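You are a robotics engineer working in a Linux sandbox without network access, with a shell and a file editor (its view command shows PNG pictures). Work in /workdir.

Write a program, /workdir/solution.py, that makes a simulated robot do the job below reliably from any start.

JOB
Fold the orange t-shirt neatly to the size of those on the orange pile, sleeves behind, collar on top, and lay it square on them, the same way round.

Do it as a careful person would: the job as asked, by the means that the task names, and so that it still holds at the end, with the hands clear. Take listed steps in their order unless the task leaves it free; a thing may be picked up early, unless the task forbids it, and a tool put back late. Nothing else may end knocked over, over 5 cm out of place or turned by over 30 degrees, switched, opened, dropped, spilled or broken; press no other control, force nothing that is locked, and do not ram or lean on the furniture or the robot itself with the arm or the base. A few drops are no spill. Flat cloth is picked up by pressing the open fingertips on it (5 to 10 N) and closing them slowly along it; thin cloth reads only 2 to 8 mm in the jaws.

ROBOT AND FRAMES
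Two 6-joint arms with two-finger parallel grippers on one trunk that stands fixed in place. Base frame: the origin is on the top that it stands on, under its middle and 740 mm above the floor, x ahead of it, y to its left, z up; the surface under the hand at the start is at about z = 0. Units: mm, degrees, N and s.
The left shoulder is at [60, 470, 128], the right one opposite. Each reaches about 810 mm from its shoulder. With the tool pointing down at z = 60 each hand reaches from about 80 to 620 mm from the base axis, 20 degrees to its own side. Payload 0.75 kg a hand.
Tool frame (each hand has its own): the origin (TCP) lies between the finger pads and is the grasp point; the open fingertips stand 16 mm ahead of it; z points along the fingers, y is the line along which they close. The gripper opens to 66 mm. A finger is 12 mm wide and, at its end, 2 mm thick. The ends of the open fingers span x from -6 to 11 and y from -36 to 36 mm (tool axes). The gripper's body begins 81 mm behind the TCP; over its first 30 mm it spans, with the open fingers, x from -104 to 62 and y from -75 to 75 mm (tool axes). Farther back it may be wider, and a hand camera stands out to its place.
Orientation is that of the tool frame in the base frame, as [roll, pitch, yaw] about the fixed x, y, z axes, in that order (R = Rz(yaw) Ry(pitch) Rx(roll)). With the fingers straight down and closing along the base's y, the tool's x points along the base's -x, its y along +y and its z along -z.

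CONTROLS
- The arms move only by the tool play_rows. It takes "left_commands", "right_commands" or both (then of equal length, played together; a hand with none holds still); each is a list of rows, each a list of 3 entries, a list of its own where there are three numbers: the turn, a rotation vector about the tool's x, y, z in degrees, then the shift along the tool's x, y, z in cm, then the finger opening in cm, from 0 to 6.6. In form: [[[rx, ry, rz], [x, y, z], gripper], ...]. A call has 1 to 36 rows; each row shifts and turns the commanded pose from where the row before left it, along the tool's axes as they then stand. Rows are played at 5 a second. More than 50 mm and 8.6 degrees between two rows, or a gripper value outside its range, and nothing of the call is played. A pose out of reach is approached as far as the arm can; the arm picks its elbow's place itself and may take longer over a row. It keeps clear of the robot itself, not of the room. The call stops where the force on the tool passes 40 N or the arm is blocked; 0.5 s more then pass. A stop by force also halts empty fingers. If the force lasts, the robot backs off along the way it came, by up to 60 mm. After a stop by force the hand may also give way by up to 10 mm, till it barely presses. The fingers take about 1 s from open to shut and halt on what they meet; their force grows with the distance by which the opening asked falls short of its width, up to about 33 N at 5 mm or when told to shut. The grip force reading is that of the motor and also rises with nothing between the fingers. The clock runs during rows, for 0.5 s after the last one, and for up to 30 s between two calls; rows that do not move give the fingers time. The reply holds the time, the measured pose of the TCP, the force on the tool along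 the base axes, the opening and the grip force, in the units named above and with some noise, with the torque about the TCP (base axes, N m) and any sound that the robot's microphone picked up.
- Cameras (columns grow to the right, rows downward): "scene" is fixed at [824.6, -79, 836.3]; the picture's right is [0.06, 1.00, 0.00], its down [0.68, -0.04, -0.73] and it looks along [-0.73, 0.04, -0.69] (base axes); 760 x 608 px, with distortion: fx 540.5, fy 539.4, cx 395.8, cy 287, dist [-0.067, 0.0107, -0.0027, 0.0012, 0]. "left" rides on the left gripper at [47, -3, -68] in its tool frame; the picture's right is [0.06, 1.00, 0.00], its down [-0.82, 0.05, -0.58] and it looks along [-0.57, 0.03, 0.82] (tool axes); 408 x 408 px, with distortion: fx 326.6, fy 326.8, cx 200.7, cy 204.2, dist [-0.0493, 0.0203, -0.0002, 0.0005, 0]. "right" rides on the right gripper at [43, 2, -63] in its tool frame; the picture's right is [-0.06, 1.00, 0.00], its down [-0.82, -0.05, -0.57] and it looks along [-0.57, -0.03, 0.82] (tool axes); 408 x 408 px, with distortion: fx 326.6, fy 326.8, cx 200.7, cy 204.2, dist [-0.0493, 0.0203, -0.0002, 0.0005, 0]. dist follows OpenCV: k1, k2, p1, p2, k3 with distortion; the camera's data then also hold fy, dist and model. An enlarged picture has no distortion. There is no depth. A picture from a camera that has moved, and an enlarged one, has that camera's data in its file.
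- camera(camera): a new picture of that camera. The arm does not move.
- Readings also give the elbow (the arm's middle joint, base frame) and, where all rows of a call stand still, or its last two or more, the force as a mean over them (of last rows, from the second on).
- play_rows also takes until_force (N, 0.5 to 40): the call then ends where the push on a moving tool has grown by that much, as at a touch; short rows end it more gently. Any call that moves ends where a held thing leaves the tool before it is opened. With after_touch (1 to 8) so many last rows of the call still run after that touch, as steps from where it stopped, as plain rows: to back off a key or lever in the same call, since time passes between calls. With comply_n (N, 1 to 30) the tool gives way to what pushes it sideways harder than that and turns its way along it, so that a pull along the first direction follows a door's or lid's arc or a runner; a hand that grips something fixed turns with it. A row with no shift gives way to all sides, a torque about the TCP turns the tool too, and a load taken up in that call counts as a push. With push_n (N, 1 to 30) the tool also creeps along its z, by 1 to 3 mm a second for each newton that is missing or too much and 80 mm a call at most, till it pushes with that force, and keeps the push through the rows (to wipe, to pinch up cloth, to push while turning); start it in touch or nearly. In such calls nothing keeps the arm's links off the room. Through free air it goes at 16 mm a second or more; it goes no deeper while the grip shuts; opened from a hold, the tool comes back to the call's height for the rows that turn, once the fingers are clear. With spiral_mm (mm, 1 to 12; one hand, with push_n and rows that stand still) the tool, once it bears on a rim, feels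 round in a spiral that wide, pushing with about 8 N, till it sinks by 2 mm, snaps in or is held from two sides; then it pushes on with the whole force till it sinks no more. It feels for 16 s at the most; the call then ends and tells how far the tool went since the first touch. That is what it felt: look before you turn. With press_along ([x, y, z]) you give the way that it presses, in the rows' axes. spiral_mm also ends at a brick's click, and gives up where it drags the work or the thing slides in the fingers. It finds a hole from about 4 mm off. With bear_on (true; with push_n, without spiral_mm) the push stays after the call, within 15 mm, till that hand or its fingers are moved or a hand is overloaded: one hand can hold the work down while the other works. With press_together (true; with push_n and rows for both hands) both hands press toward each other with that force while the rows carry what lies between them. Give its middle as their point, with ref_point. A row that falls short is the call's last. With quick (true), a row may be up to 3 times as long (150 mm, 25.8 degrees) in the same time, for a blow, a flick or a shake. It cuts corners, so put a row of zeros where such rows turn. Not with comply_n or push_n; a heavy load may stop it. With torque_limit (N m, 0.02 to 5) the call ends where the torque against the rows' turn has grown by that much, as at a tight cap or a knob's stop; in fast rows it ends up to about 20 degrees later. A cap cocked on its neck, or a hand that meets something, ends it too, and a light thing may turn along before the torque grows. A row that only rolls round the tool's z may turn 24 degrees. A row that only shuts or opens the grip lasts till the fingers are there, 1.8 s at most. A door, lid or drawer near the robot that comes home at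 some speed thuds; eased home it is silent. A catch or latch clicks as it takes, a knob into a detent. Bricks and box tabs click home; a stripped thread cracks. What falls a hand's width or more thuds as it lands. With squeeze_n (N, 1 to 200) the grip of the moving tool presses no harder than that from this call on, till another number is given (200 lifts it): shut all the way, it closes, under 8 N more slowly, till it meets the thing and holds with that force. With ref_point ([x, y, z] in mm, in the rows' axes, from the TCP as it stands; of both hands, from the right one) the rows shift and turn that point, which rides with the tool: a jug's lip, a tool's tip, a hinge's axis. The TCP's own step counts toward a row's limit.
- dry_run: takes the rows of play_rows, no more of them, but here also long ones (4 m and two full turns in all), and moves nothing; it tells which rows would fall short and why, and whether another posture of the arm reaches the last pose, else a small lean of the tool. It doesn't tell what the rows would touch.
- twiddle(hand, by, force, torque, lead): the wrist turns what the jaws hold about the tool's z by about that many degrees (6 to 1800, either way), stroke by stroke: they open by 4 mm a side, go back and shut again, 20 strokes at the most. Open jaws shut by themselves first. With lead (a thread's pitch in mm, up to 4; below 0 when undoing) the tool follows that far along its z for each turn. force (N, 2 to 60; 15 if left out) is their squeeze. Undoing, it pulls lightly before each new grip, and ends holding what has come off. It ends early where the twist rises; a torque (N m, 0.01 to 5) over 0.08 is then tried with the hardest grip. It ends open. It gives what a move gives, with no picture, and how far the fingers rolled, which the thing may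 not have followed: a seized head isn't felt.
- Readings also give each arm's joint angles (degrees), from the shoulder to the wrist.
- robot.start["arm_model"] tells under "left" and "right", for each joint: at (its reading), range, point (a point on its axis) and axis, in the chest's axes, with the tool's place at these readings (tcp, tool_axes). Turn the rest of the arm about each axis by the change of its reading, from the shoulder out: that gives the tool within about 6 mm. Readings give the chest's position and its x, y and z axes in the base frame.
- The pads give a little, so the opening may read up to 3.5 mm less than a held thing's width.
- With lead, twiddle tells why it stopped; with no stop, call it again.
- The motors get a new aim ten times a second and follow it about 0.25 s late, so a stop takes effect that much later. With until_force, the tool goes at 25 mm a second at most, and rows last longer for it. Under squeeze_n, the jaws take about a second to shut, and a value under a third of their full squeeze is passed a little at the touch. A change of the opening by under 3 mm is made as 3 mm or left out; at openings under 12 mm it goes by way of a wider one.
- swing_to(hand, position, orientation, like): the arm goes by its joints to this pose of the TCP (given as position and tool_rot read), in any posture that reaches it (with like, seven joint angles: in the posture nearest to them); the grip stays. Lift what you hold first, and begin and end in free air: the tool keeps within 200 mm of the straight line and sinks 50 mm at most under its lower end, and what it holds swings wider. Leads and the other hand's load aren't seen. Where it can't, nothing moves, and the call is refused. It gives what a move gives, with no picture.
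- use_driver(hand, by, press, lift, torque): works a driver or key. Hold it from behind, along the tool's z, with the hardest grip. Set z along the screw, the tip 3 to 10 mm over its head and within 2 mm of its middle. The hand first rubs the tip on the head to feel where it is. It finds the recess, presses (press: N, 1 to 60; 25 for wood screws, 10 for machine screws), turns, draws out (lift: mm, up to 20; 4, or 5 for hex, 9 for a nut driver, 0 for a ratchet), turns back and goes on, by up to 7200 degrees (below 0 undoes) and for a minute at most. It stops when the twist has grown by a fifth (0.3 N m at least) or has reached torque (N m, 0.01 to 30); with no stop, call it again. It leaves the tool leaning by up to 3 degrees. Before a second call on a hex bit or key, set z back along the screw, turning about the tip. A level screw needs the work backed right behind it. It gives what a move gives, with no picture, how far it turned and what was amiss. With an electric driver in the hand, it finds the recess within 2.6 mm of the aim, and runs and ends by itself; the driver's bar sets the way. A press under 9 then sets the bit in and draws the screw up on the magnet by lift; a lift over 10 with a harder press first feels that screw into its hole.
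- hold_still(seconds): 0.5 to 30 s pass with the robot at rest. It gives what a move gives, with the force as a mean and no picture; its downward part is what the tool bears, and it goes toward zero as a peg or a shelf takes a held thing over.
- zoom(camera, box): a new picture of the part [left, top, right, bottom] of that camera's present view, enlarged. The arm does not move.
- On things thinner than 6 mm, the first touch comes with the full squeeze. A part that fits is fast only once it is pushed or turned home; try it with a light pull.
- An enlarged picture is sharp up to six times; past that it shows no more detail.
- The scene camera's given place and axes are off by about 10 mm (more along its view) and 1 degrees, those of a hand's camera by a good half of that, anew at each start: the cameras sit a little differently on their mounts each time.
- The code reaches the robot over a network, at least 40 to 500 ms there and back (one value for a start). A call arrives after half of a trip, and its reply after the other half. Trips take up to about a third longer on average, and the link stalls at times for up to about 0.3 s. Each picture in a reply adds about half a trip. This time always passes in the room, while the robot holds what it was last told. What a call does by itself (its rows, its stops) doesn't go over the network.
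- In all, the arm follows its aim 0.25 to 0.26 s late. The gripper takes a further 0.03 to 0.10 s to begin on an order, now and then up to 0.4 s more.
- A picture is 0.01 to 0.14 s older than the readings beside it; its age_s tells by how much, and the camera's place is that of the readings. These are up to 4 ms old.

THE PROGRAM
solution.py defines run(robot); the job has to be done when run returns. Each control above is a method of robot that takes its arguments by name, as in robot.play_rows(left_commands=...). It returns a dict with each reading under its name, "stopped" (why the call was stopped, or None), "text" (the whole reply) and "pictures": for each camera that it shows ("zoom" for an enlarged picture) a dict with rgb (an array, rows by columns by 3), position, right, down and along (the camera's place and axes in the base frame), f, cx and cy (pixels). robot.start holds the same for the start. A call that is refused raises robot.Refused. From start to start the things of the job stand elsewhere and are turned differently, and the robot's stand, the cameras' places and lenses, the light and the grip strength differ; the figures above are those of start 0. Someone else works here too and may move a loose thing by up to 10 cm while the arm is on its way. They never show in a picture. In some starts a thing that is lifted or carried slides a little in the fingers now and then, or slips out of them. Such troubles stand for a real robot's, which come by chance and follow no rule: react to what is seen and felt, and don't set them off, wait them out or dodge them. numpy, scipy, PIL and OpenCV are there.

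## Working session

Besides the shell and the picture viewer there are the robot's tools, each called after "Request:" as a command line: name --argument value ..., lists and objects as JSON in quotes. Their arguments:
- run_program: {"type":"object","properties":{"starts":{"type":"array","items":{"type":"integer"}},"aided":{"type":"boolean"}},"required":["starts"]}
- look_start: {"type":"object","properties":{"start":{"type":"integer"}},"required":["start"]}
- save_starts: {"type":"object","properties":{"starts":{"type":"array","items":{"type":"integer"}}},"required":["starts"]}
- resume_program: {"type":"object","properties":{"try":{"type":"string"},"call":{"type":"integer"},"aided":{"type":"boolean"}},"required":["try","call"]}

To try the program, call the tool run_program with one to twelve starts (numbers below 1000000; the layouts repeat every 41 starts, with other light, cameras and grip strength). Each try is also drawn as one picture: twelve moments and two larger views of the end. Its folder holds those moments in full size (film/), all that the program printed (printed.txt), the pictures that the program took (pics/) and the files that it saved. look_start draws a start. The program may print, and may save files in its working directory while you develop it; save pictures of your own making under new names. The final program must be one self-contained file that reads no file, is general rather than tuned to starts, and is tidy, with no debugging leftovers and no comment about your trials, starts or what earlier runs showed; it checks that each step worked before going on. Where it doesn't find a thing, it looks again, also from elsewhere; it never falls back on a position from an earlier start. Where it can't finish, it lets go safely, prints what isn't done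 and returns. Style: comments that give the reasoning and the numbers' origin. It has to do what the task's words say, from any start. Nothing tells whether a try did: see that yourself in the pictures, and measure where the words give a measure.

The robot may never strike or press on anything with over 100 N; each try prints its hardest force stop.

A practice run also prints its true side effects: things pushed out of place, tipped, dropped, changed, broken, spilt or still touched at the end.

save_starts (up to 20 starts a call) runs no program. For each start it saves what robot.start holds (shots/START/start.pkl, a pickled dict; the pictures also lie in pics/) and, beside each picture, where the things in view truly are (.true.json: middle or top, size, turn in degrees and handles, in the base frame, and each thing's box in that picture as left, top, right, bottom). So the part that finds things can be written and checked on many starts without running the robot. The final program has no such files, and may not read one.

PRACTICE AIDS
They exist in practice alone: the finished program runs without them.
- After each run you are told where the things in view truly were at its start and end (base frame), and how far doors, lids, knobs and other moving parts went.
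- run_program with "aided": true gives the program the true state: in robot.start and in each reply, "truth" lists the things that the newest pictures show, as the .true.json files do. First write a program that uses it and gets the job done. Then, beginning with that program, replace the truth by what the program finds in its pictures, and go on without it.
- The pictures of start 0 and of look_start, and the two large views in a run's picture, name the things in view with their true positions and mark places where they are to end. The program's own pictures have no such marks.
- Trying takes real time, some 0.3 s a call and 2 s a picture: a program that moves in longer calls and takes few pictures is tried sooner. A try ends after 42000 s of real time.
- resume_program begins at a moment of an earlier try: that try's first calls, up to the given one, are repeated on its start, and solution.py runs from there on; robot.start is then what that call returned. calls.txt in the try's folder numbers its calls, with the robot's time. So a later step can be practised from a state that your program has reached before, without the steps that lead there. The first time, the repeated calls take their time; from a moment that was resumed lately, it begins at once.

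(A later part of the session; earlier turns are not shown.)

```bash
cd /workdir/dev; cat build.sh; cat k.py
```

```text
#!/bin/bash
# usage: build.sh files...   (concatenates into solution.py)
cd /workdir/dev; cat "$@" > ../solution.py; python -m py_compile ../solution.py && wc -l ../solution.py
from contextlib import suppress
from functools import cache, partial
from itertools import product

import cv2
import numpy as np
from scipy import ndimage
from scipy.optimize import least_squares
from scipy.sparse import csr_matrix
from scipy.sparse.csgraph import dijkstra
from scipy.spatial.transform import Rotation
import pickle, time  #D
_log = open('log.txt', 'a')  #D
np.set_printoptions(precision=1, suppress=True, linewidth=200)  #D
def log(*a): print(*a, file=_log, flush=True)  #D
def dump(name, x): pickle.dump(x, open(name + '.pkl', 'wb'))  #D

# ---------------------------------------------------------------------------
# The arms
# ---------------------------------------------------------------------------

HANDS = ('left', 'right')
SIDE = {'left': 1, 'right': -1}
SHOULDER = {hand: np.array([60.0, 470.0 * SIDE[hand], 128.0]) for hand in HANDS}
# Link lengths, the upper arm's kink and the joint ranges, as in arm_model.
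UPPER_ARM, FOREARM, HAND, KINK = 305.9, 300.0, 199.7, 11.2
# The ranges are cut by the 5 degrees that a reading may be off. The elbow stays bent and
# the wrist on one side of straight, so that the arm never passes a singular posture.
JOINT_MIN = np.array([-170.0, -99.0, 24.0, -160.0, 14.0, -169.0])
JOINT_MAX = np.array([170.0, 67.0, 172.0, 160.0, 121.0, 169.0])
FINGERTIP = np.array([2.5, 0.0, 16.0])  # middle of the fingers' ends, tool frame
FULLY_OPEN = 66.0
# Balls (x, y, z, radius; tool frame) round the finger rail, the motor, the camera,
# the wrist, the fingers and their tips.
HAND_BALLS = np.array([[0, 55, -100, 28], [0, -55, -100, 28], [-72, 0, -100, 36], [42, 0, -82, 28],
                       [0, 0, -120, 42], [0, 0, -195, 45], [0, 0, -40, 30], [0, 0, 4, 24]], float)
ARM_BALL = 36.0
BALL_RADII = np.r_[HAND_BALLS[:, 3], np.full(5, ARM_BALL)]
POLE_RADIUS = 28.0        # the trunk, a pole on the base axis
POLE_FOOT_RADIUS = 50.0
POLE_HEAD = (540.0, 95.0)  # above this height its head stands out this far
ARM_FOOT_RADIUS = 120.0
TABLE_HALF_WIDTH = 540.0  # the table reaches at least as far as the arms' feet
WALL_GAP = 80.0           # a wall may stand this little beyond its end
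# From and to which y the arms may move; it grows on the pile's side.
FREE_Y = np.array([-1, 1]) * (TABLE_HALF_WIDTH + WALL_GAP)
ROW_MM, ROW_DEGREES = 48.0, 8.3  # just under what play_rows allows for a row


def turn(axis, degrees):
    """Rotation matrices about the x (0), y (1) or z (2) axis."""
    angle = np.radians(np.asarray(degrees, float))
    i, j = (axis + 1) % 3, (axis + 2) % 3
    matrix = np.zeros(angle.shape + (3, 3))
    matrix[..., axis, axis] = 1
    matrix[..., i, i] = matrix[..., j, j] = np.cos(angle)
    matrix[..., j, i] = np.sin(angle)
    matrix[..., i, j] = -np.sin(angle)
    return matrix


def unit(vector):
    return vector / np.linalg.norm(vector, axis=-1, keepdims=True)


def heading(vector):
    return np.degrees(np.arctan2(vector[1], vector[0]))


def toward(degrees):
    return np.array([np.cos(np.radians(degrees)), np.sin(np.radians(degrees))])


def left_of(vector):
    return np.array([-vector[1], vector[0]])


def wrap(degrees):
    return (degrees + 180) % 360 - 180


def directions_of(degrees):
    return np.moveaxis(toward(degrees), 0, -1)


def distance(a, b):
    return np.linalg.norm(np.asarray(a, float) - b, axis=-1)


def forward(hand, q):
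    """Elbow, wrist, TCP and tool axes for joint angles q (..., 6)."""
    waist = turn(2, q[..., 0])
    elbow = SHOULDER[hand] + UPPER_ARM * (waist @ turn(1, q[..., 1] + KINK))[..., 2]
    forearm = waist @ turn(1, q[..., 1] + q[..., 2])
    wrist = elbow + FOREARM * forearm[..., 2]
    axes = forearm @ turn(2, q[..., 3]) @ turn(1, q[..., 4]) @ turn(2, q[..., 5])
    return elbow, wrist, wrist + HAND * axes[..., 2], axes


def inverse(hand, tcp, axes):
    """Joint angles for tool poses; out of reach they show a straight elbow."""
    wrist = tcp - HAND * axes[..., 2] - SHOULDER[hand]
    span = np.clip(np.linalg.norm(wrist, axis=-1), 20, UPPER_ARM + FOREARM - 1e-6)
    waist = np.degrees(np.arctan2(wrist[..., 1], wrist[..., 0]))
    upper = np.degrees(np.arctan2(np.hypot(wrist[..., 0], wrist[..., 1]), wrist[..., 2])
                       - np.arccos((UPPER_ARM**2 + span**2 - FOREARM**2) / (2 * UPPER_ARM * span)))
    bend = np.degrees(np.arccos((span**2 - UPPER_ARM**2 - FOREARM**2) / (2 * UPPER_ARM * FOREARM)))
    rest = np.swapaxes(turn(2, waist) @ turn(1, upper + bend), -1, -2) @ axes
    wrist_angles = np.degrees([np.arctan2(rest[..., 1, 2], rest[..., 0, 2]),
                               np.arccos(np.clip(rest[..., 2, 2], -1, 1)),
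                               np.arctan2(rest[..., 2, 1], -rest[..., 2, 0])])
    return np.stack([waist, upper - KINK, bend + KINK, *wrist_angles], -1)


def fingertip(hand, q):
    _, _, tcp, axes = forward(hand, q)
    return tcp + axes @ FINGERTIP


def balls(hand, q):
    """Centres (..., ball, 3) of the balls that stand for the hand and the forearm."""
    elbow, wrist, tcp, axes = forward(hand, q)
    on_hand = tcp[..., None, :] + HAND_BALLS[:, :3] @ np.swapaxes(axes, -1, -2)
    on_arm = elbow[..., None, :] + np.linspace(0, 0.8, 5)[:, None] * (wrist - elbow)[..., None, :]
    return np.concatenate([on_hand, on_arm], -2)


def allowed(hand, q, leeway=0.0):
    """Within the joint ranges and clear of the pole, the arm's foot, the table and the walls."""
    centres = balls(hand, q)
    x, y, z = np.moveaxis(centres, -1, 0)
    # By height, how far from the pole's axis and from its own the robot keeps an arm, as dry_run tells.
    pole = np.where(z + BALL_RADII > POLE_HEAD[0], POLE_HEAD[1] + 12, np.interp(z, [40, 100, 220], [72, 56, 42]))
    foot = np.interp(z, [200, 260], [125, 90])
    off_foot = np.hypot(x - SHOULDER[hand][0], y - SHOULDER[hand][1]) > foot + BALL_RADII - leeway
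    return (((q >= JOINT_MIN) & (q <= JOINT_MAX)).all(-1)
            & (np.hypot(x, y) > pole + BALL_RADII - leeway / 2).all(-1)
            & ((y - BALL_RADII > FREE_Y[0] - leeway) & (y + BALL_RADII < FREE_Y[1] + leeway)).all(-1)
            & off_foot[..., :len(HAND_BALLS)].all(-1)
            & (z > BALL_RADII + 6)[..., :len(HAND_BALLS) - 2].all(-1))


def reaches(hand, tips, axes, bend):
    """For many poses of the fingertips at once: whether the arm gets there with its elbow bent this much."""
    q = inverse(hand, tips - axes @ FINGERTIP, axes)
    good = ((q >= JOINT_MIN) & (q <= JOINT_MAX)).all(-1) & (q[..., 2] > bend)
    good[good] = allowed(hand, q[good])
    return good


def apart(q_left, q_right):
    """Whether the two arms stay clear of each other."""
    gaps = distance(balls('left', q_left)[..., :, None, :], balls('right', q_right)[..., None, :, :])
    return (gaps > BALL_RADII[:, None] + BALL_RADII + 12).all((-1, -2))


def tool_axes(yaw, lean=0.0, tilt=0.0):
    """Fingers down, closing across the heading yaw; lean swings them toward that heading
    (the fingertips stay level), tilt to its left."""
    return turn(2, yaw) @ turn(0, tilt) @ turn(1, -np.asarray(lean, float)) @ np.diag([-1.0, 1.0, -1.0])


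def posture(hand, tip, yaw, level=False, lean=0.0, tilt=0.0):
    """Joint angles that put the fingertips at tip, as near to the given lean and tilt as the
    arm allows, or None. With level, the tilt is kept exactly."""
    axes = tool_axes(yaw, lean, tilt)
    q = inverse(hand, tip - axes @ FINGERTIP, axes)
    if q[2] > 42 and allowed(hand, q):
        return q
    leans, tilts = np.meshgrid(np.arange(-55.0, 56, 5) if level else np.arange(-80.0, 81, 5),
                               [0.0] if level else np.arange(-70.0, 71, 7))
    leans, tilts = leans.ravel(), tilts.ravel()
    axes = tool_axes(yaw, leans, tilt + tilts)
    q = inverse(hand, tip - axes @ FINGERTIP, axes)
    # A nearly straight elbow follows poorly, so some lean is the smaller evil.
    cost = (leans - lean)**2 + 2 * tilts**2 + 2 * np.maximum(42 - q[:, 2], 0)**2
    within = np.nonzero(((q >= JOINT_MIN) & (q <= JOINT_MAX)).all(1))[0]
    good = within[allowed(hand, q[within])]
    return q[good[np.argmin(cost[good])]] if len(good) else None


def between(q_from, q_to, count=12):
    return q_from + np.linspace(0, 1, count + 1)[1:, None] * (q_to - q_from)


class Blocked(Exception):
    """A move was stopped or fell short."""


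class Arms:
    """Moves the arms by true joint angles: the readings plus the offsets from calibration."""

    def __init__(self, robot):
        self.robot = robot
        self.reply = robot.start
        self.offset = {hand: np.zeros(6) for hand in HANDS}
        self.commanded = {hand: self.read_pose(hand) for hand in HANDS}
        self.opening = {hand: min(FULLY_OPEN, robot.start[hand + '_width']) for hand in HANDS}
        self.holding = set()
        self.park = {hand: posture(hand, np.array([300.0, 420.0 * SIDE[hand], 270.0]), 0.0) for hand in HANDS}

    def read_pose(self, hand):
        return (np.array(self.reply[hand + '_position'], float),
                Rotation.from_euler('xyz', self.reply[hand + '_tool_rot'], degrees=True).as_matrix())

    def read_joints(self, hand):
        # The pose is read more finely than the joint angles are.
        return inverse(hand, *self.read_pose(hand))

    def joints(self, hand):
        return self.read_joints(hand) + self.offset[hand]

    def aim(self, hand):
        return inverse(hand, *self.commanded[hand]) + self.offset[hand]

    def tip(self, hand):
        return fingertip(hand, self.joints(hand))

    def width(self, hand):
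        return self.reply[hand + '_width']

    def play(self, steps):
        """steps: a list of (aims, opening, pace). aims gives some hands joint angles, opening
        is in mm for these hands (None keeps it) and pace is the longest shift of a row."""
        hands = [hand for hand in HANDS if any(hand in aims for aims, _, _ in steps)]
        now = {hand: self.aim(hand) for hand in hands}
        poses = {hand: [self.commanded[hand]] for hand in hands}
        openings = {hand: [] for hand in hands}
        for aims, opening, pace in steps:
            goal = {**now, **aims}
            count = 1
            while True:
                ahead = {hand: forward(hand, between(now[hand], goal[hand], count) - self.offset[hand])[2:] for hand in hands}
                excess = max(self._excess(*ahead[hand], *poses[hand][-1], min(pace, ROW_MM)) for hand in hands)
                if excess <= 1:
                    break
                if count > 200:
                    raise Blocked('the arm is not where its joints say')
                count = int(np.ceil(count * excess))
            for hand in hands:
                if opening is not None and hand in aims:
                    self.opening[hand] = opening
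                poses[hand] += zip(*ahead[hand])
                openings[hand] += [self.opening[hand]] * count
            now = goal
        total = len(openings[hands[0]])
        for first in range(0, total, 36):
            last = min(first + 36, total)
            rows = {hand + '_commands': [self._row(poses[hand][i], poses[hand][i + 1], openings[hand][i])
                                         for i in range(first, last)] for hand in hands}
            t0, c0 = time.time(), self.reply['clock']  #D
            self.reply = self.robot.play_rows(**rows)
            trouble = self.reply['stopped'] or next((key for key in self.reply if 'out of reach' in key), None)
            for hand in hands:
                self.commanded[hand] = self.read_pose(hand) if trouble else poses[hand][last]
            log('  play t=%.1f rows %d sim %.1f real %.0f' % (self.reply['clock'], last - first, self.reply['clock'] - c0, time.time() - t0), *['%s tip %s err %s F %s w %.1f/%.0f' % (h[0], self.tip(h), self.read_pose(h)[0] - poses[h][last][0], np.array(self.reply[h + '_force']), self.width(h), self.reply[h + '_finger_force']) for h in hands])  #D
            if trouble:
                log('TROUBLE', trouble, self.reply.get(trouble))  #D
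                raise Blocked(trouble)

    @staticmethod
    def _excess(tcp, axes, tcp_before, axes_before, mm):
        """How many times as long as allowed the longest of the rows through these poses is."""
        shifts = distance(tcp, np.vstack([tcp_before, tcp[:-1]]))
        turns = Rotation.from_matrix(np.swapaxes(np.vstack([axes_before[None], axes[:-1]]), 1, 2) @ axes).magnitude()
        return max(shifts.max() / mm, np.degrees(turns.max()) / ROW_DEGREES)

    @staticmethod
    def _row(before, after, opening):
        turned = Rotation.from_matrix(before[1].T @ after[1]).as_rotvec(degrees=True)
        shift = before[1].T @ (after[0] - before[0])
        return [turned.tolist(), (shift / 10).tolist(), float(opening) / 10]

    def route(self, hand, goal, floor=130.0):
        """Postures that lead the empty hand to goal, high over the table, or None."""
        start = self.aim(hand)
        others = self.aim('left' if hand == 'right' else 'right')
        lowest = min(floor, fingertip(hand, start)[2] - 8, fingertip(hand, goal)[2] - 8)
        raised = [np.r_[q[0], -12, 75, q[3:]] for q in (start, goal)]
        for stops in ([goal], [raised[1], goal], [*raised, goal], [self.park[hand], goal],
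                      [raised[0], self.park[hand], raised[1], goal]):
            path = np.vstack([between(a, b) for a, b in zip([start] + stops, stops)])[1:]
            pair = (path, others) if hand == 'left' else (others, path)
            if allowed(hand, path, leeway=12).all() and apart(*pair).all() and fingertip(hand, path)[:, 2].min() > lowest:
                return stops
        return None

    def travel(self, hand, goal, opening=FULLY_OPEN):
        stops = self.route(hand, goal)
        if stops is None:
            return False
        if len(stops) > 1 or np.abs(goal - self.aim(hand)).max() > 0.5 or opening != self.opening[hand]:
            self.play([({hand: q}, opening, ROW_MM) for q in stops])
        return True

    def go_park(self, hand):
        if hand not in self.holding and not self.travel(hand, self.park[hand]):
            self.play([({hand: self.park[hand]}, FULLY_OPEN, ROW_MM)])
```

```bash
cd /workdir/dev; cat m.py
```

```text
# ---------------------------------------------------------------------------
# The job
# ---------------------------------------------------------------------------

PILE_TOP = 42.0
FOLDED_Z, FOLDED_TOP = 15.0, 55.0  # the height of a folded shirt's outline, and of its top
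FLAT_ENOUGH = 24.0                 # mm of flaws that the folds hide
HOME_MM, HOME_DEGREES = 20.0, 9.0  # the pile is back in its place; well inside what the job allows
PILE_SPARE = 220.0                 # the table goes on this far beyond the middle of a pile


class GiveUp(Exception):
    """The job cannot be finished."""


class Misfolded(Exception):
    """The shirt has to be spread anew."""


class Job:
    def __init__(self, robot):
        self.arms = Arms(robot)
        self.eyes = Eyes(robot, self.arms)
        self.folds = Folds()
        self.pile = self.room = self.far_edge = None
        self.home = None               # where the pile lay before it was first pushed
        self.table = self.mask = None  # the newest map of the shirt, and where it covers the table
        self.grips_left = 40
        self.looks = 0  #D

    # --- Finding things

    def survey(self):
        """A map of all the table in front of the robot."""
        x, y = GRID[..., 0], GRID[..., 1]
        front = (x > 0) & (x < 700) & (np.abs(y) < 520) & (TO_ROBOT > 30)
        self.park()
        table = TableMap([self.eyes.take('scene')], z=FEATURE_Z)
        return self.eyes.fill(table, lambda seen: front | grown(seen.orange, 30), 8)

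    def calibrate(self):
        table = self.survey()
        centres = [middle_of(mask) for mask in pieces(table.orange, neck=35)]
        views = list(table.views)
        for hand in HANDS:
            self.arms.go_park(other(hand))
            views += self.eyes.varied_views(hand, centres, 9, 0)
        pairs = matched_rays(views, centres)
        errors, gaps = fit_errors(views, pairs)
        log('calibrated', len(gaps), np.median(gaps), errors)  #D
        self.eyes.errors = errors
        self.arms.offset = {hand: errors[hand][:6] for hand in HANDS}
        views = [view.correct(errors) for view in views]
        pile, others = find_pile(TableMap(views, z=FEATURE_Z))
        self.far_edge = TableMap(views, z=0.0).far_edge()
        pile.top = PILE_TOP
        self.set_pile(pile)
        return outline(others[0])

    def set_pile(self, pile):
        if self.home is None:
            FREE_Y[:] = np.percentile([*FREE_Y, pile.centre[1] + np.sign(pile.centre[1]) * (PILE_SPARE + WALL_GAP)], [0, 100])
        self.pile, self.room = pile, Room(pile, self.far_edge)
        log('pile', pile.pose, '%.0f x %.0f' % (pile.width, pile.length), 'edge', self.far_edge, self.true_pile())  #D

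    def true_pile(self):  #D
        return [np.array([*t['centre'][:2], wrap(t['yaw'] + 90.0)]) for t in self.arms.reply.get('truth', []) if 'folded' in t['name']]  #D

    def see_stack(self, expected, z):
        """The map and the mask of the stack that is nearest to where it is expected."""
        near = polygon_mask(expected.corners(margin=30))
        off_shirt = ~grown(self.mask, 8)
        self.park()
        table = TableMap(z=z)
        for region in (near, self.room.to_edge > 0):
            self.eyes.fill(table, lambda seen: (region | grown(seen.orange & off_shirt, 20)) & (TO_ROBOT > 20), 4)
            found = [mask for mask in pieces(table.orange & off_shirt, neck=35) if squareness(mask) > 0.7]
            if found:
                self.note('pile', table, centre=expected.centre)  #D
                return table, min(found, key=lambda mask: distance(middle_of(mask), expected.centre))
        raise GiveUp('the pile is not to be seen')

    def measure_pile(self, expected):
        """Finds the pile anew, from straight above."""
        table, mask = self.see_stack(expected, expected.top * 0.75)
        shown = print_place(table, mask)
        seen = Stack.around(mask, shown[1] if shown else expected.up, expected.top)
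        log('  seen', seen.pose, '%.0f x %.0f' % (seen.width, seen.length), 'expected', expected.pose)  #D
        self.set_pile(seen if self.home is None else expected.at(seen.pose))

    def park(self):
        for hand in HANDS:
            self.arms.go_park(hand)

    def note(self, tag, table, **more):  #D
        self.looks += 1  #D
        dump('look%02d' % self.looks, dict(views=[v.__dict__ for v in table.views], pile=self.pile.__dict__, home=self.home and self.home.__dict__, free=FREE_Y, edge=self.far_edge, errors=self.eyes.errors, truth=self.arms.reply.get('truth'), commanded=self.arms.commanded, clock=self.arms.reply['clock'], marks=getattr(self, 'marks', []), tag=tag, z=table.z, **more))  #D
        log('LOOK', self.looks, tag, len(table.views), 't', self.arms.reply['clock'], time.strftime('%H:%M'), [(t['centre'], t.get('top_z'), t.get('lies_open')) for t in self.arms.reply.get('truth', []) if 'neck' in t])  #D

    def look(self, expected, z=CLOTH_Z):
        """Maps the shirt, which is expected round these points of the table."""
        near = grown(hull_of(expected), 20)
        off_pile = ~polygon_mask(self.pile.corners(margin=14))
        free = (self.room.to_things > 10) & (self.room.to_edge > -40)
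        self.park()
        table = TableMap(z=z, pile=self.pile)
        for region in (near, free):
            self.eyes.fill(table, lambda seen: free & (region | grown(seen.orange & off_pile, 30)), 6)
            if found := pieces(table.orange & off_pile):
                self.table, self.mask = table, found[0]
                self.note(getattr(self, 'tag', ''), table)  #D
                return
        raise GiveUp('the shirt is not to be seen')

    # --- Handling

    def attempt(self, moves, carry):
        """Runs moves, which grip, carry and let go; lets go whatever happens. Tells whether all went as planned."""
        self.grips_left -= 1
        if self.grips_left < 0:
            raise GiveUp('too many tries')
        log('CARRY', self.tag, '%.2f' % carry.strain, {h: (w[0, :4], w[-1, :4]) for h, w in carry.ways.items()})  #D
        self.marks = [w[i, :2] for w in carry.ways.values() for i in (0, -1)]  #D
        try:
            moves(self.arms, carry)
            return True
        except Blocked as trouble:
            log('BLOCKED', trouble)  #D
            release(self.arms, list(carry.paths), min(carry.opening - 16, 40))
            return False

    def carry_out(self, carry, z=CLOTH_Z):
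        """Pinches, carries, lets go and looks."""
        done = self.attempt(pinch_and_carry, carry)
        self.look(carry.footprint if done and carry.footprint is not None else outline(self.mask), z)
        return done

    # --- The pile

    def slide_pile(self, arrived, plan_haul, most):
        """Pushes the pile, and looks after each push, until arrived(pile). Tells whether it did."""
        if self.home is None and not arrived(self.pile):
            # Someone may have moved it since it was found; its place is where it lies now.
            self.measure_pile(self.pile)
            self.home = self.pile
        haul = None
        for _ in range(most):
            if arrived(self.pile):
                return True
            t0 = time.time()  #D
            haul = haul or plan_haul()
            carry = haul.next_push(self.pile)
            log('PUSH', carry and list(carry.paths), '%.1f s' % (time.time() - t0))  #D
            if carry is None:
                return False
            try:
                push(self.arms, carry)
            except Blocked as trouble:
                log('BLOCKED', trouble)  #D
                release(self.arms, list(carry.paths), FULLY_OPEN)
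            self.measure_pile(self.pile.at(carry.leads_to))
        return arrived(self.pile)

    def off_home(self, poses):
        """Below 1 where the pile is back in its place."""
        return np.maximum(distance(poses[..., :2], self.home.centre) / HOME_MM,
                          np.abs(wrap(poses[..., 2] - self.home.pose[2])) / HOME_DEGREES)

    def haul_home(self):
        return Haul(self.room, self.pile, None, lambda poses: np.where(self.off_home(poses) < 0.9, self.off_home(poses), np.inf))

    def haul_to(self, stack):
        """To where the folded shirt can be laid on the pile, with the way home in mind."""
        home = self.haul_home()
        return Haul(self.room, self.pile, stack, lambda poses: transfer_costs(stack, self.pile, poses) + home.remaining(poses) / 2)

    def make_room(self):
        """Slides the pile off the place where the shirt is to lie flat."""
        place = fold_place(self.room)
        to_shirt = signed_distance(hull_of(place.unfolded(PATTERN)))

        def gaps(poses):
            return map_value(to_shirt, placed(self.pile.rim(), poses[..., :2], directions_of(poses[..., 2]))).min(-1)

        def haul_aside():
            onward = self.haul_to(folded_at(place, self.pile))
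            return Haul(self.room, self.pile, box_round(self.mask), lambda poses: np.where(
                gaps(poses) > 24, onward.remaining(poses) + np.maximum(60 - gaps(poses), 0) / 40, np.inf))

        self.slide_pile(lambda pile: gaps(pile.pose) > 14, haul_aside, most=8)

    def return_pile(self):
        return self.home is None or self.slide_pile(lambda pile: self.off_home(pile.pose) < 1, self.haul_home, most=16)

    # --- Spreading

    def spread(self):
        """Lays the shirt out until it is flat, front down and where it can be folded. Returns how it lies."""
        last, kinds = None, []
        while True:
            self.make_room()
            marks = [middle_of(mark) if area(mark) > least else None
                     for mark, least in zip(print_marks(self.table, self.mask), (400, 150))]
            kind = kinds[-1] if kinds else None
            if kind == 'hem':
                place = fold_place(self.room)
                flat = tracked(fit_lie(self.mask, [[*place.origin, place.angle]]), self.mask, (1, -1))
                log('  flat? flaws %.0f' % flaws(flat, self.mask), flat.unfolded(np.zeros(2)), flat.angle, marks)  #D
                if marks[0] is not None:
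                    last.side = -last.side
                elif flaws(flat, self.mask) < FLAT_ENOUGH:
                    return flat
            # What has been tried again and again is left out, so that the shirt gets hung up anew.
            worn = {each for each, most in (('hem', 3), ('across', 3), ('cuffs', 3), ('ends', 4), ('missed', 3))
                    if kinds.count(each) >= most}
            carry = None
            if not worn:
                lie = self.folds.lie(self.mask)
                front = facing(lie, marks, kind == 'cuffs' or kind in ('hem', 'across'))
                log('  area %.0f match %.2f front %d marks %s' % (area(self.mask) / 1000, lie.match, front, marks))  #D
                if kind in ('hem', 'across'):
                    carry = self.lay_by_hem(self.hem_again(last), last.side)
                if not carry and lie.match > 0.84:
                    carry = self.lay_by_fit(lie, front)
                if not carry and kinds:
                    carry = self.lay_by_ends()
            if not carry:
                carry, kinds = self.hang(last if kind == 'hang' else None), []
            self.tag = carry.kind  #D
            kinds.append(carry.kind if self.carry_out(carry) else 'missed')
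            last = carry

    def hem_again(self, last):
        """The grips at the hem's corners, which the last lay has left on top and in front; None if they are not there."""
        grips = []
        for released, opposite in zip(last.released, last.released[::-1]):
            outward = unit(last.direction + unit(released - opposite))
            corner = corner_near(self.mask, released + 24 * outward, outward)
            if distance(corner, released) > 70:
                return None
            grips.append(corner - 24 * outward)
        return grips

    def lay_by_hem(self, grips, side):
        """side: toward which side of the grips' line the hands must lead for the front to end down."""
        if grips is None:
            return None
        lays = Lays(grips, 2 * HEM_GRIP[1] + 6, HEM_DROP, (side,))
        return named('hem', lays.onto(fold_place(self.room))) or named('across', lays.crosswise(self.room))

    def lay_by_fit(self, lie, front):
        """The hem's corners make the shirt flat; the cuffs, or a corner and the far cuff, bring them out."""
        def grips(*corners):
            if all(lie.is_free(mirrored(corner, side)) for corner, _, side in corners):
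                return [corner_grip(lie, self.mask, mirrored(corner, side), mirrored(grip, side)) for corner, grip, side in corners]
            return None

        carry = self.lay_by_hem(grips((HEM, HEM_GRIP, 1), (HEM, HEM_GRIP, -1)), front)
        # On a shirt that is nearly flat the cuffs lie tucked under.
        if area(self.mask) > 0.8 * area(PATTERN_DISTANCE < 0):
            return carry
        if not carry and (cuffs := grips((CUFF_TOP, CUFF_GRIP, 1), (CUFF_TOP, CUFF_GRIP, -1))):
            carry = named('cuffs', Lays(cuffs, 2 * CUFF_GRIP[1], CUFF_DROP, (-front,)).anywhere(self.room, by_cuffs=True))
        for side in (1, -1):
            if not carry and (ends := grips((HEM, HEM_GRIP, side), (CUFF_TOP, CUFF_GRIP, -side))):
                carry = named('ends', Lays(ends, 480.0, ENDS_DROP).anywhere(self.room))
        return carry

    def lay_by_ends(self):
        """Laid in a line, the shirt has a hem corner at one end and the far cuff at the other."""
        ends = farthest_pair(self.mask)
        if distance(*ends) < 455 or area(self.mask) > 0.8 * area(PATTERN_DISTANCE < 0):
            return None
        grips = [tip_near(self.mask, end)[0] for end in ends]
        apart_now = distance(*grips)
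        return named('ends', Lays(grips, max(min(apart_now + 35, 485), apart_now + 5), ENDS_DROP).anywhere(self.room))

    def hang(self, last):
        """Hangs the shirt up by what stands out most; after such a lay that is the end that trailed."""
        points = outline(self.mask)[::4]
        away_from = next(iter(last.ways.values()))[-1, :2] if last else middle_of(self.mask)
        tried = []
        for point in points[np.argsort(-distance(points, away_from))]:
            if all(distance(point, earlier) > 50 for earlier in tried):
                tried.append(point)
                if carry := plan_line(self.room, *tip_near(self.mask, point)):
                    return named('hang', carry)
        raise GiveUp('the shirt is out of reach')

    # --- Folding

    def fold_side(self, lie, side, open_sides, shift):
        """Folds one side onto the back, shift farther out than usual. Returns the Lie, which may have moved."""
        def line_at(x):
            return self.pile.width / 2 + SIDE_SPARE + shift - HEM_TAPER * (SLEEVE_X - x) / (SLEEVE_X - HEM_BITE)

        for _ in range(5):
            corner = lie.unfolded(np.array([120.0, side * min(side_edges(lie, self.mask, side, [120])[0] - 25, 130)]))
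            hem_x = 120 - edge_at(self.mask, corner, -lie.up) + HEM_BITE
            stations = np.r_[np.arange(hem_x - 12, 235, 12), np.arange(245.0, 385, 12)]
            over = side_edges(lie, self.mask, side, stations) - line_at(stations) - np.where(stations < 150, 8, 0)
            log('  side', side, 'hem_x %.0f' % hem_x, lie.unfolded(np.zeros(2)), '%.1f' % lie.angle, 'over', over.round())  #D
            grips = []
            for part, usual in ((stations < 240, hem_x), (stations > 240, SLEEVE_X)):
                if over[part].max() > STICKS_OUT:
                    x = usual if np.interp(usual, stations, over) > 0.6 * over[part].max() else stations[part][over[part].argmax()]
                    reach = side_edges(lie, self.mask, side, [x])[0]
                    # A small flap springs back unless it is taken well over.
                    grips.append((x, reach, min(2 * line_at(x) + SIDE_LOOP - max(reach, HEM[1] * (reach > 130)), reach - 65)))
            if not grips:
                return lie
            carry = plan_side_fold(lie, side, grips) or plan_side_fold(lie, side, grips[-1:])
            if carry is None:
                break
            self.tag = 'side%+d' % side  #D
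            log('  grips', np.array(grips))  #D
            self.carry_out(carry)
            lie = tracked(lie, self.mask, open_sides)
        raise Misfolded

    def fold(self, lie):
        """Folds both sides onto the back and the collar's half over the hem. Returns the folded shirt."""
        # A fold draws the shirt toward its side, so the side that is nearer to the middle goes first.
        first = -1 if lie.unfolded(np.zeros(2))[1] > 0 else 1
        lie = self.fold_side(lie, first, (-first,), 0.0)
        narrow = self.pile.width / 2 + SIDE_SPARE - side_edges(lie, self.mask, first, [250, 300, 350]).mean()
        lie = self.fold_side(lie, -first, (), np.clip(0.7 * narrow, -10, 10))
        for _ in range(3):
            lie = along_strip(lie, self.mask)
            feet = [lie.unfolded(np.array([200.0, side * SHOULDER_Y])) for side in (1, -1)]
            lengths = [edge_at(self.mask, foot, lie.up) for foot in feet]
            log('  shoulders', lengths, lie.unfolded(np.zeros(2)), lie.angle, [side_edges(lie, self.mask, s, [50, 120, 190, 250, 300, 350, 390]) for s in (1, -1)])  #D
            carry = min(lengths) > 185 and plan_cross_fold(
                lie, [foot + length * lie.up for foot, length in zip(feet, lengths)], self.pile.length)
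            if not carry:
                break
            self.tag = 'cross'  #D
            carry.footprint = folded_at(lie, self.pile).corners()
            if self.carry_out(carry, FOLDED_Z):
                return self.folded_shirt()
        raise Misfolded

    def folded_shirt(self):
        stack = printed_stack(self.table, self.mask)
        if stack is None:
            raise Misfolded
        sticks_out = (np.abs(stack.local(outline(self.mask))) - (stack.length / 2, stack.width / 2)).max()
        log('  folded %.0f x %.0f sticks %.0f square %.2f' % (stack.width, stack.length, sticks_out, squareness(self.mask)), stack.pose, 'print', stack.local(print_place(self.table, self.mask)[0]))  #D
        stack.top = FOLDED_TOP
        return stack

    # --- Onto the pile

    def put_on_pile(self, stack):
        def planned(pile):
            return plan_transfer(stack, self.mask, pile)

        self.measure_pile(self.pile)
        if not self.slide_pile(planned, partial(self.haul_to, stack), most=14):
            raise GiveUp('the pile cannot be brought within reach')
        self.tag = 'transfer'  #D
        if not self.attempt(transfer, planned(self.pile)):
            raise Misfolded
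        self.mask = np.zeros_like(self.mask)
        under = self.pile
        self.pile = self.pile.at(self.pile.pose)
        self.pile.top += FOLDED_TOP
        self.home = self.home or under
        self.measure_pile(self.pile)
        log('  LAID off', under.local(self.pile.centre), '%.1f' % wrap(self.pile.pose[2] - under.pose[2]))  #D

    def run(self):
        self.look(self.calibrate())
        try:
            self.put_on_pile(self.fold(self.spread()))
        except Misfolded:
            log('MISFOLDED')  #D
        finally:
            log('  HOME', self.return_pile(), self.home and self.home.pose, self.pile.pose)  #D


SIDE_SPARE = 4.0
STICKS_OUT = 22.0


def named(kind, carry):
    if carry:
        carry.kind = kind
    return carry


def run(robot):
    job = Job(robot)
    job.grips_left = 16  #D
    try:
        job.run()
    except GiveUp as reason:
        log('GIVE UP', reason)  #D
        print('Not done:', reason)
    job.park()
```

```bash
cd /workdir/dev; cat a.py
```

```text
# ---------------------------------------------------------------------------
# Taking hold of cloth and carrying it
# ---------------------------------------------------------------------------

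HOVER_Z = 85.0     # fingertips clear a heap
AIM_Z = 28.0       # here the lag of the soft joints is read and made up for
PRESS_Z = -3.0     # the cloth is met at 3 mm and the arm gives about 1 mm a newton: 5 to 10 N
PRESS_SLIDE = 5.0  # under that push the soft joints let the fingertips slide this far outward
EMPTY = 1.0        # shut jaws read 0, and 2 to 8 mm with cloth


def solve_path(hand, way, skew, flip, level, give, hover_z):
    """(strain, postures) that hover over the way's first row and go through all its rows, or None.
    The jaws are alike both ways round; flip -1 is the way round opposite to the rows' heading."""
    path, strains = [], []
    for *point, yaw, lean, tilt in [[*way[0, :2], way[0, 2] + hover_z, *way[0, 3:]], *way]:
        wish = (yaw + skew + 90 * (1 - flip), flip * lean, flip * tilt)
        q = posture(hand, np.array(point), wish[0], level or len(path) < 2, *wish[1:])
        if q is None or (path and np.abs(q - path[-1]).max() > 110):
            return None
        strains.append(1 - forward(hand, q)[3][:, 2] @ tool_axes(*wish)[:, 2])
        if path and strains[-1] > 1 - np.cos(np.radians(give)):
            return None
        path.append(q)
    path = np.array(path)
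    if not allowed(hand, np.vstack([between(a, b, 4) for a, b in zip(path, path[1:])]), leeway=5).all():
        return None
    return 3 * strains[1] + strains[-1] + np.mean(strains) + np.abs(path[:, 5]).max() / 1500 + abs(skew) / 100, path


class Carry:
    """One grip with one or both hands, and the way that the fingertips go from there."""

    def __init__(self, ways, opening=44.0, pace=ROW_MM, skews=(0, 25, -25), level=False, give=180.0, hover_z=HOVER_Z):
        """ways: for each hand rows of x, y, z, the heading of the ridge in its jaws, lean and tilt.
        skews: by how much the ridge may be turned where the arm could not reach otherwise.
        level: the tilt is kept all the way. give: by how many degrees the fingers may point otherwise."""
        self.ways = {hand: np.pad(way, ((0, 0), (0, 6 - way.shape[1]))) for hand, way in ways.items()}
        self.opening, self.pace = opening, pace
        self.footprint = None  # points round where the cloth will lie
        self.paths, self.strain = {}, np.inf
        choices = []
        for hand, way in self.ways.items():
            found = []
            for skew in skews:
                if min((strain for strain, _ in found), default=1) > 0.6 or (len(ways) == 2 and len(skews) > 3):
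                    found += filter(None, (solve_path(hand, way, skew, flip, level, give, hover_z) for flip in (1, -1)))
            if not found:
                return
            choices.append(found)
        for chosen in sorted(product(*choices), key=lambda chosen: sum(strain for strain, _ in chosen)):
            paths = {hand: path for hand, (_, path) in zip(ways, chosen)}
            if len(ways) == 1 or apart(paths['left'], paths['right']).all():
                self.paths, self.strain = paths, sum(strain for strain, _ in chosen)
                return

    @property
    def possible(self):
        return np.isfinite(self.strain)

    def postures(self, number):
        """Number 0 hovers, number 1 is at the first row."""
        return {hand: path[number] for hand, path in self.paths.items()}

    def __len__(self):
        return 1 + len(next(iter(self.ways.values())))


def easiest(carries):
    return min((carry for carry in carries if carry and carry.possible), key=lambda carry: carry.strain, default=None)


def first_possible(costs, build, traits, tries=30):
    """The cheapest candidate that the arms can carry out. Those whose traits are less than 1
    from a failed one's would likely fail too, and so move down the list."""
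    ranks = costs.copy()
    for _ in range(tries):
        number = np.argmin(ranks)
        if np.isinf(ranks[number]):
            break
        carry = build(number)
        if carry and carry.possible:
            carry.strain += costs[number] / 30
            return carry
        ranks[distance(traits, traits[number]) < 1] += 8
        ranks[number] = np.inf
    return None


def pinch_strain(hand, points, yaws):
    """For many points at once: by how much the hand must lean to pinch there; inf where it cannot."""
    leans = np.arange(-45.0, 46, 15)
    strain = np.full(len(points), np.inf)
    for flip in (0, 180):
        axes = tool_axes(np.asarray(yaws, float)[..., None] + flip, leans)
        good = reaches(hand, lifted(points, 0.0)[:, None], axes, 36)
        strain = np.minimum(strain, np.where(good, 3 - 3 * np.cos(np.radians(leans)), np.inf).min(1))
    return strain


def shifted(hand, q, shift):
    """The posture with the hand shifted, but not turned."""
    _, _, tcp, axes = forward(hand, q)
    return inverse(hand, tcp + shift, axes)


def smooth(corners, spacing=70.0):
    """Rows along a polyline, no more than spacing mm and 45 degrees of heading apart."""
    corners = np.array(corners, float)
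    rows = [corners[0]]
    for a, b in zip(corners, corners[1:]):
        count = max(1, distance(a[:3], b[:3]) / spacing, np.abs(a - b)[3:4].sum() / 45)
        rows += list(between(a, b, int(np.ceil(count))))
    return np.array(rows)


def hover(arms, carry):
    hands = list(carry.paths)
    for hand in HANDS:
        if hand not in hands:
            arms.go_park(hand)
    for order in (hands, hands[::-1]):
        if all(arms.travel(hand, carry.paths[hand][0], carry.opening) for hand in order):
            return
        for hand in HANDS:
            arms.go_park(hand)
    raise Blocked('no way to the cloth')


def shut(arms, postures):
    arms.play([(postures, 0.0, ROW_MM)])
    arms.holding = set(postures)
    if min(arms.width(hand) for hand in postures) < EMPTY:
        raise Blocked('the fingers caught no cloth')


def pinch(arms, carry):
    hover(arms, carry)
    down = carry.postures(1)
    over = {hand: shifted(hand, q, [0, 0, AIM_Z]) for hand, q in down.items()}
    arms.play([(over, None, 30)])
    pressed = {}
    for hand, q in down.items():
        lag = np.clip(fingertip(hand, over[hand]) - arms.tip(hand), -10, 10)
        inward = unit(SHOULDER[hand][:2] - arms.tip(hand)[:2])
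        pressed[hand] = shifted(hand, q, lag + [*PRESS_SLIDE * inward, PRESS_Z])
    arms.play([(pressed, None, 14)])
    shut(arms, pressed)
    log('pinched', [(h, arms.tip(h), fingertip(h, down[h]), arms.width(h)) for h in down])  #D


def follow(arms, carry, first=2, last=None):
    arms.play([(carry.postures(number), None, carry.pace) for number in range(first, last or len(carry))])
    if min(arms.width(hand) for hand in carry.paths) < EMPTY:
        raise Blocked('the cloth slipped out')


def feel_table(arms, postures):
    """Sets the fingertips down where they should just meet the table, and tells how much higher they do."""
    over = {hand: shifted(hand, q, [0, 0, 22]) for hand, q in postures.items()}
    arms.play([(over, None, 30)])
    lags = {hand: np.clip(fingertip(hand, q) - arms.tip(hand), -10, 10) for hand, q in over.items()}
    arms.play([({hand: shifted(hand, q, lags[hand] + [0, 0, PRESS_Z]) for hand, q in postures.items()}, None, 10)])
    felt = {hand: (arms.tip(hand) - fingertip(hand, q))[2] for hand, q in postures.items()}
    log('  felt', felt)  #D
    return felt


def glide(arms, stretches, rises, pace):
    """Follows lists of postures, each hand higher by its rise. After each list the soft joints'
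    lag is read and made up for. Returns the last aims."""
    lags = {hand: np.array([0, 0, 2.0]) for hand in rises}
    for stretch in stretches:
        aims = [{hand: shifted(hand, q, lags[hand] + [0, 0, rises[hand]]) for hand, q in postures.items()}
                for postures in stretch]
        arms.play([(postures, None, pace) for postures in aims])
        for hand, q in stretch[-1].items():
            short = fingertip(hand, q) + [0, 0, rises[hand]] - arms.tip(hand)
            lags[hand] += np.array([0.5, 0.5, 0.8]) * np.clip(short, -8, 8)
    return aims[-1]


def let_go(arms, hands, opening, outs=None):
    """Opens a little, so as not to shove the cloth, draws the fingers out of it and rises.
    outs: each hand's way out; along its fingers if not given."""
    here = {hand: arms.aim(hand) for hand in hands}
    free, above = {}, {}
    for hand, q in here.items():
        out = outs[hand] if outs else np.array([0, 0, 4]) - 26 * forward(hand, q)[3][:, 2]
        free[hand] = next((p for p in (shifted(hand, q, part * out) for part in (1, 0.6)) if allowed(hand, p, 10)), q)
        raised = (shifted(hand, free[hand], [0, 0, rise]) for rise in (65, 45, 25))
        above[hand] = next((p for p in raised if allowed(hand, p, 10)), free[hand])
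    arms.holding = set()
    arms.play([(here, opening, ROW_MM)])
    arms.play([(free, None, 18), (above, None, 30)])


def pinch_and_carry(arms, carry):
    pinch(arms, carry)
    follow(arms, carry)
    let_go(arms, list(carry.paths), carry.opening - 16)


def release(arms, hands, opening):
    """Lets go; cloth that a stopped move has left hanging is lowered first."""
    for hand in sorted(arms.holding):
        tip, lowered = arms.tip(hand), None
        if tip[2] > 130 and arms.width(hand) > EMPTY:
            lowered = posture(hand, np.r_[tip[:2], 100.0], heading(-forward(hand, arms.aim(hand))[3][:, 0]))
        if lowered is not None and len(arms.route(hand, lowered, floor=60.0) or ()) == 1:
            with suppress(Blocked):
                arms.play([({hand: lowered}, None, 30)])
    with suppress(Blocked):
        let_go(arms, hands, opening)


# ---------------------------------------------------------------------------
# Where there is room
# ---------------------------------------------------------------------------

TO_ROBOT = np.minimum(distance(GRID, 0) - POLE_FOOT_RADIUS,
                      np.min([distance(GRID, SHOULDER[hand][:2]) for hand in HANDS], 0) - ARM_FOOT_RADIUS)


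class Room:
    """The free part of the table."""

    def __init__(self, pile, far_edge):
        x, y = GRID[..., 0], GRID[..., 1]
        self.far_edge = far_edge
        self.to_ends = np.minimum.reduce([x + 70, y - FREE_Y[0] - WALL_GAP, FREE_Y[1] - WALL_GAP - y])
        self.to_edge = np.minimum(far_edge - x, self.to_ends)
        self.to_things = np.minimum(signed_distance(polygon_mask(pile.corners())) - 8, TO_ROBOT)
        self.clearance = np.minimum(self.to_things, self.to_edge)

    def crowding(self, points, margin=25.0):
        """How much points (..., n, 2) lack of their margin to anything."""
        return (np.maximum(margin - map_value(self.clearance, points), 0)**2).mean(-1)**0.5


def placings(step=30.0, angle_step=15.0):
    """A grid of places and headings on the table: the places, the headings and their unit vectors."""
    x, y, angle = (part.ravel() for part in np.meshgrid(
        np.arange(30.0, 620, step), np.arange(-420.0, 421, step), np.arange(0.0, 360, angle_step)))
    return np.c_[x, y], angle, directions_of(angle)


def placed(shape, places, directions):
    """A shape (n, 2) at each of the places, its x along each of the directions."""
    lefts = directions[..., ::-1] * (-1, 1)
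    return places[..., None, :] + shape[..., :1] * directions[..., None, :] + shape[..., 1:] * lefts[..., None, :]


def stretch(hand, points, easy=570.0):
    """How far points lie beyond where the hand reaches with its fingers about down."""
    far = distance(points, SHOULDER[hand][:2])
    return np.maximum(far - easy, 0) + np.maximum(230 - far, 0)
```

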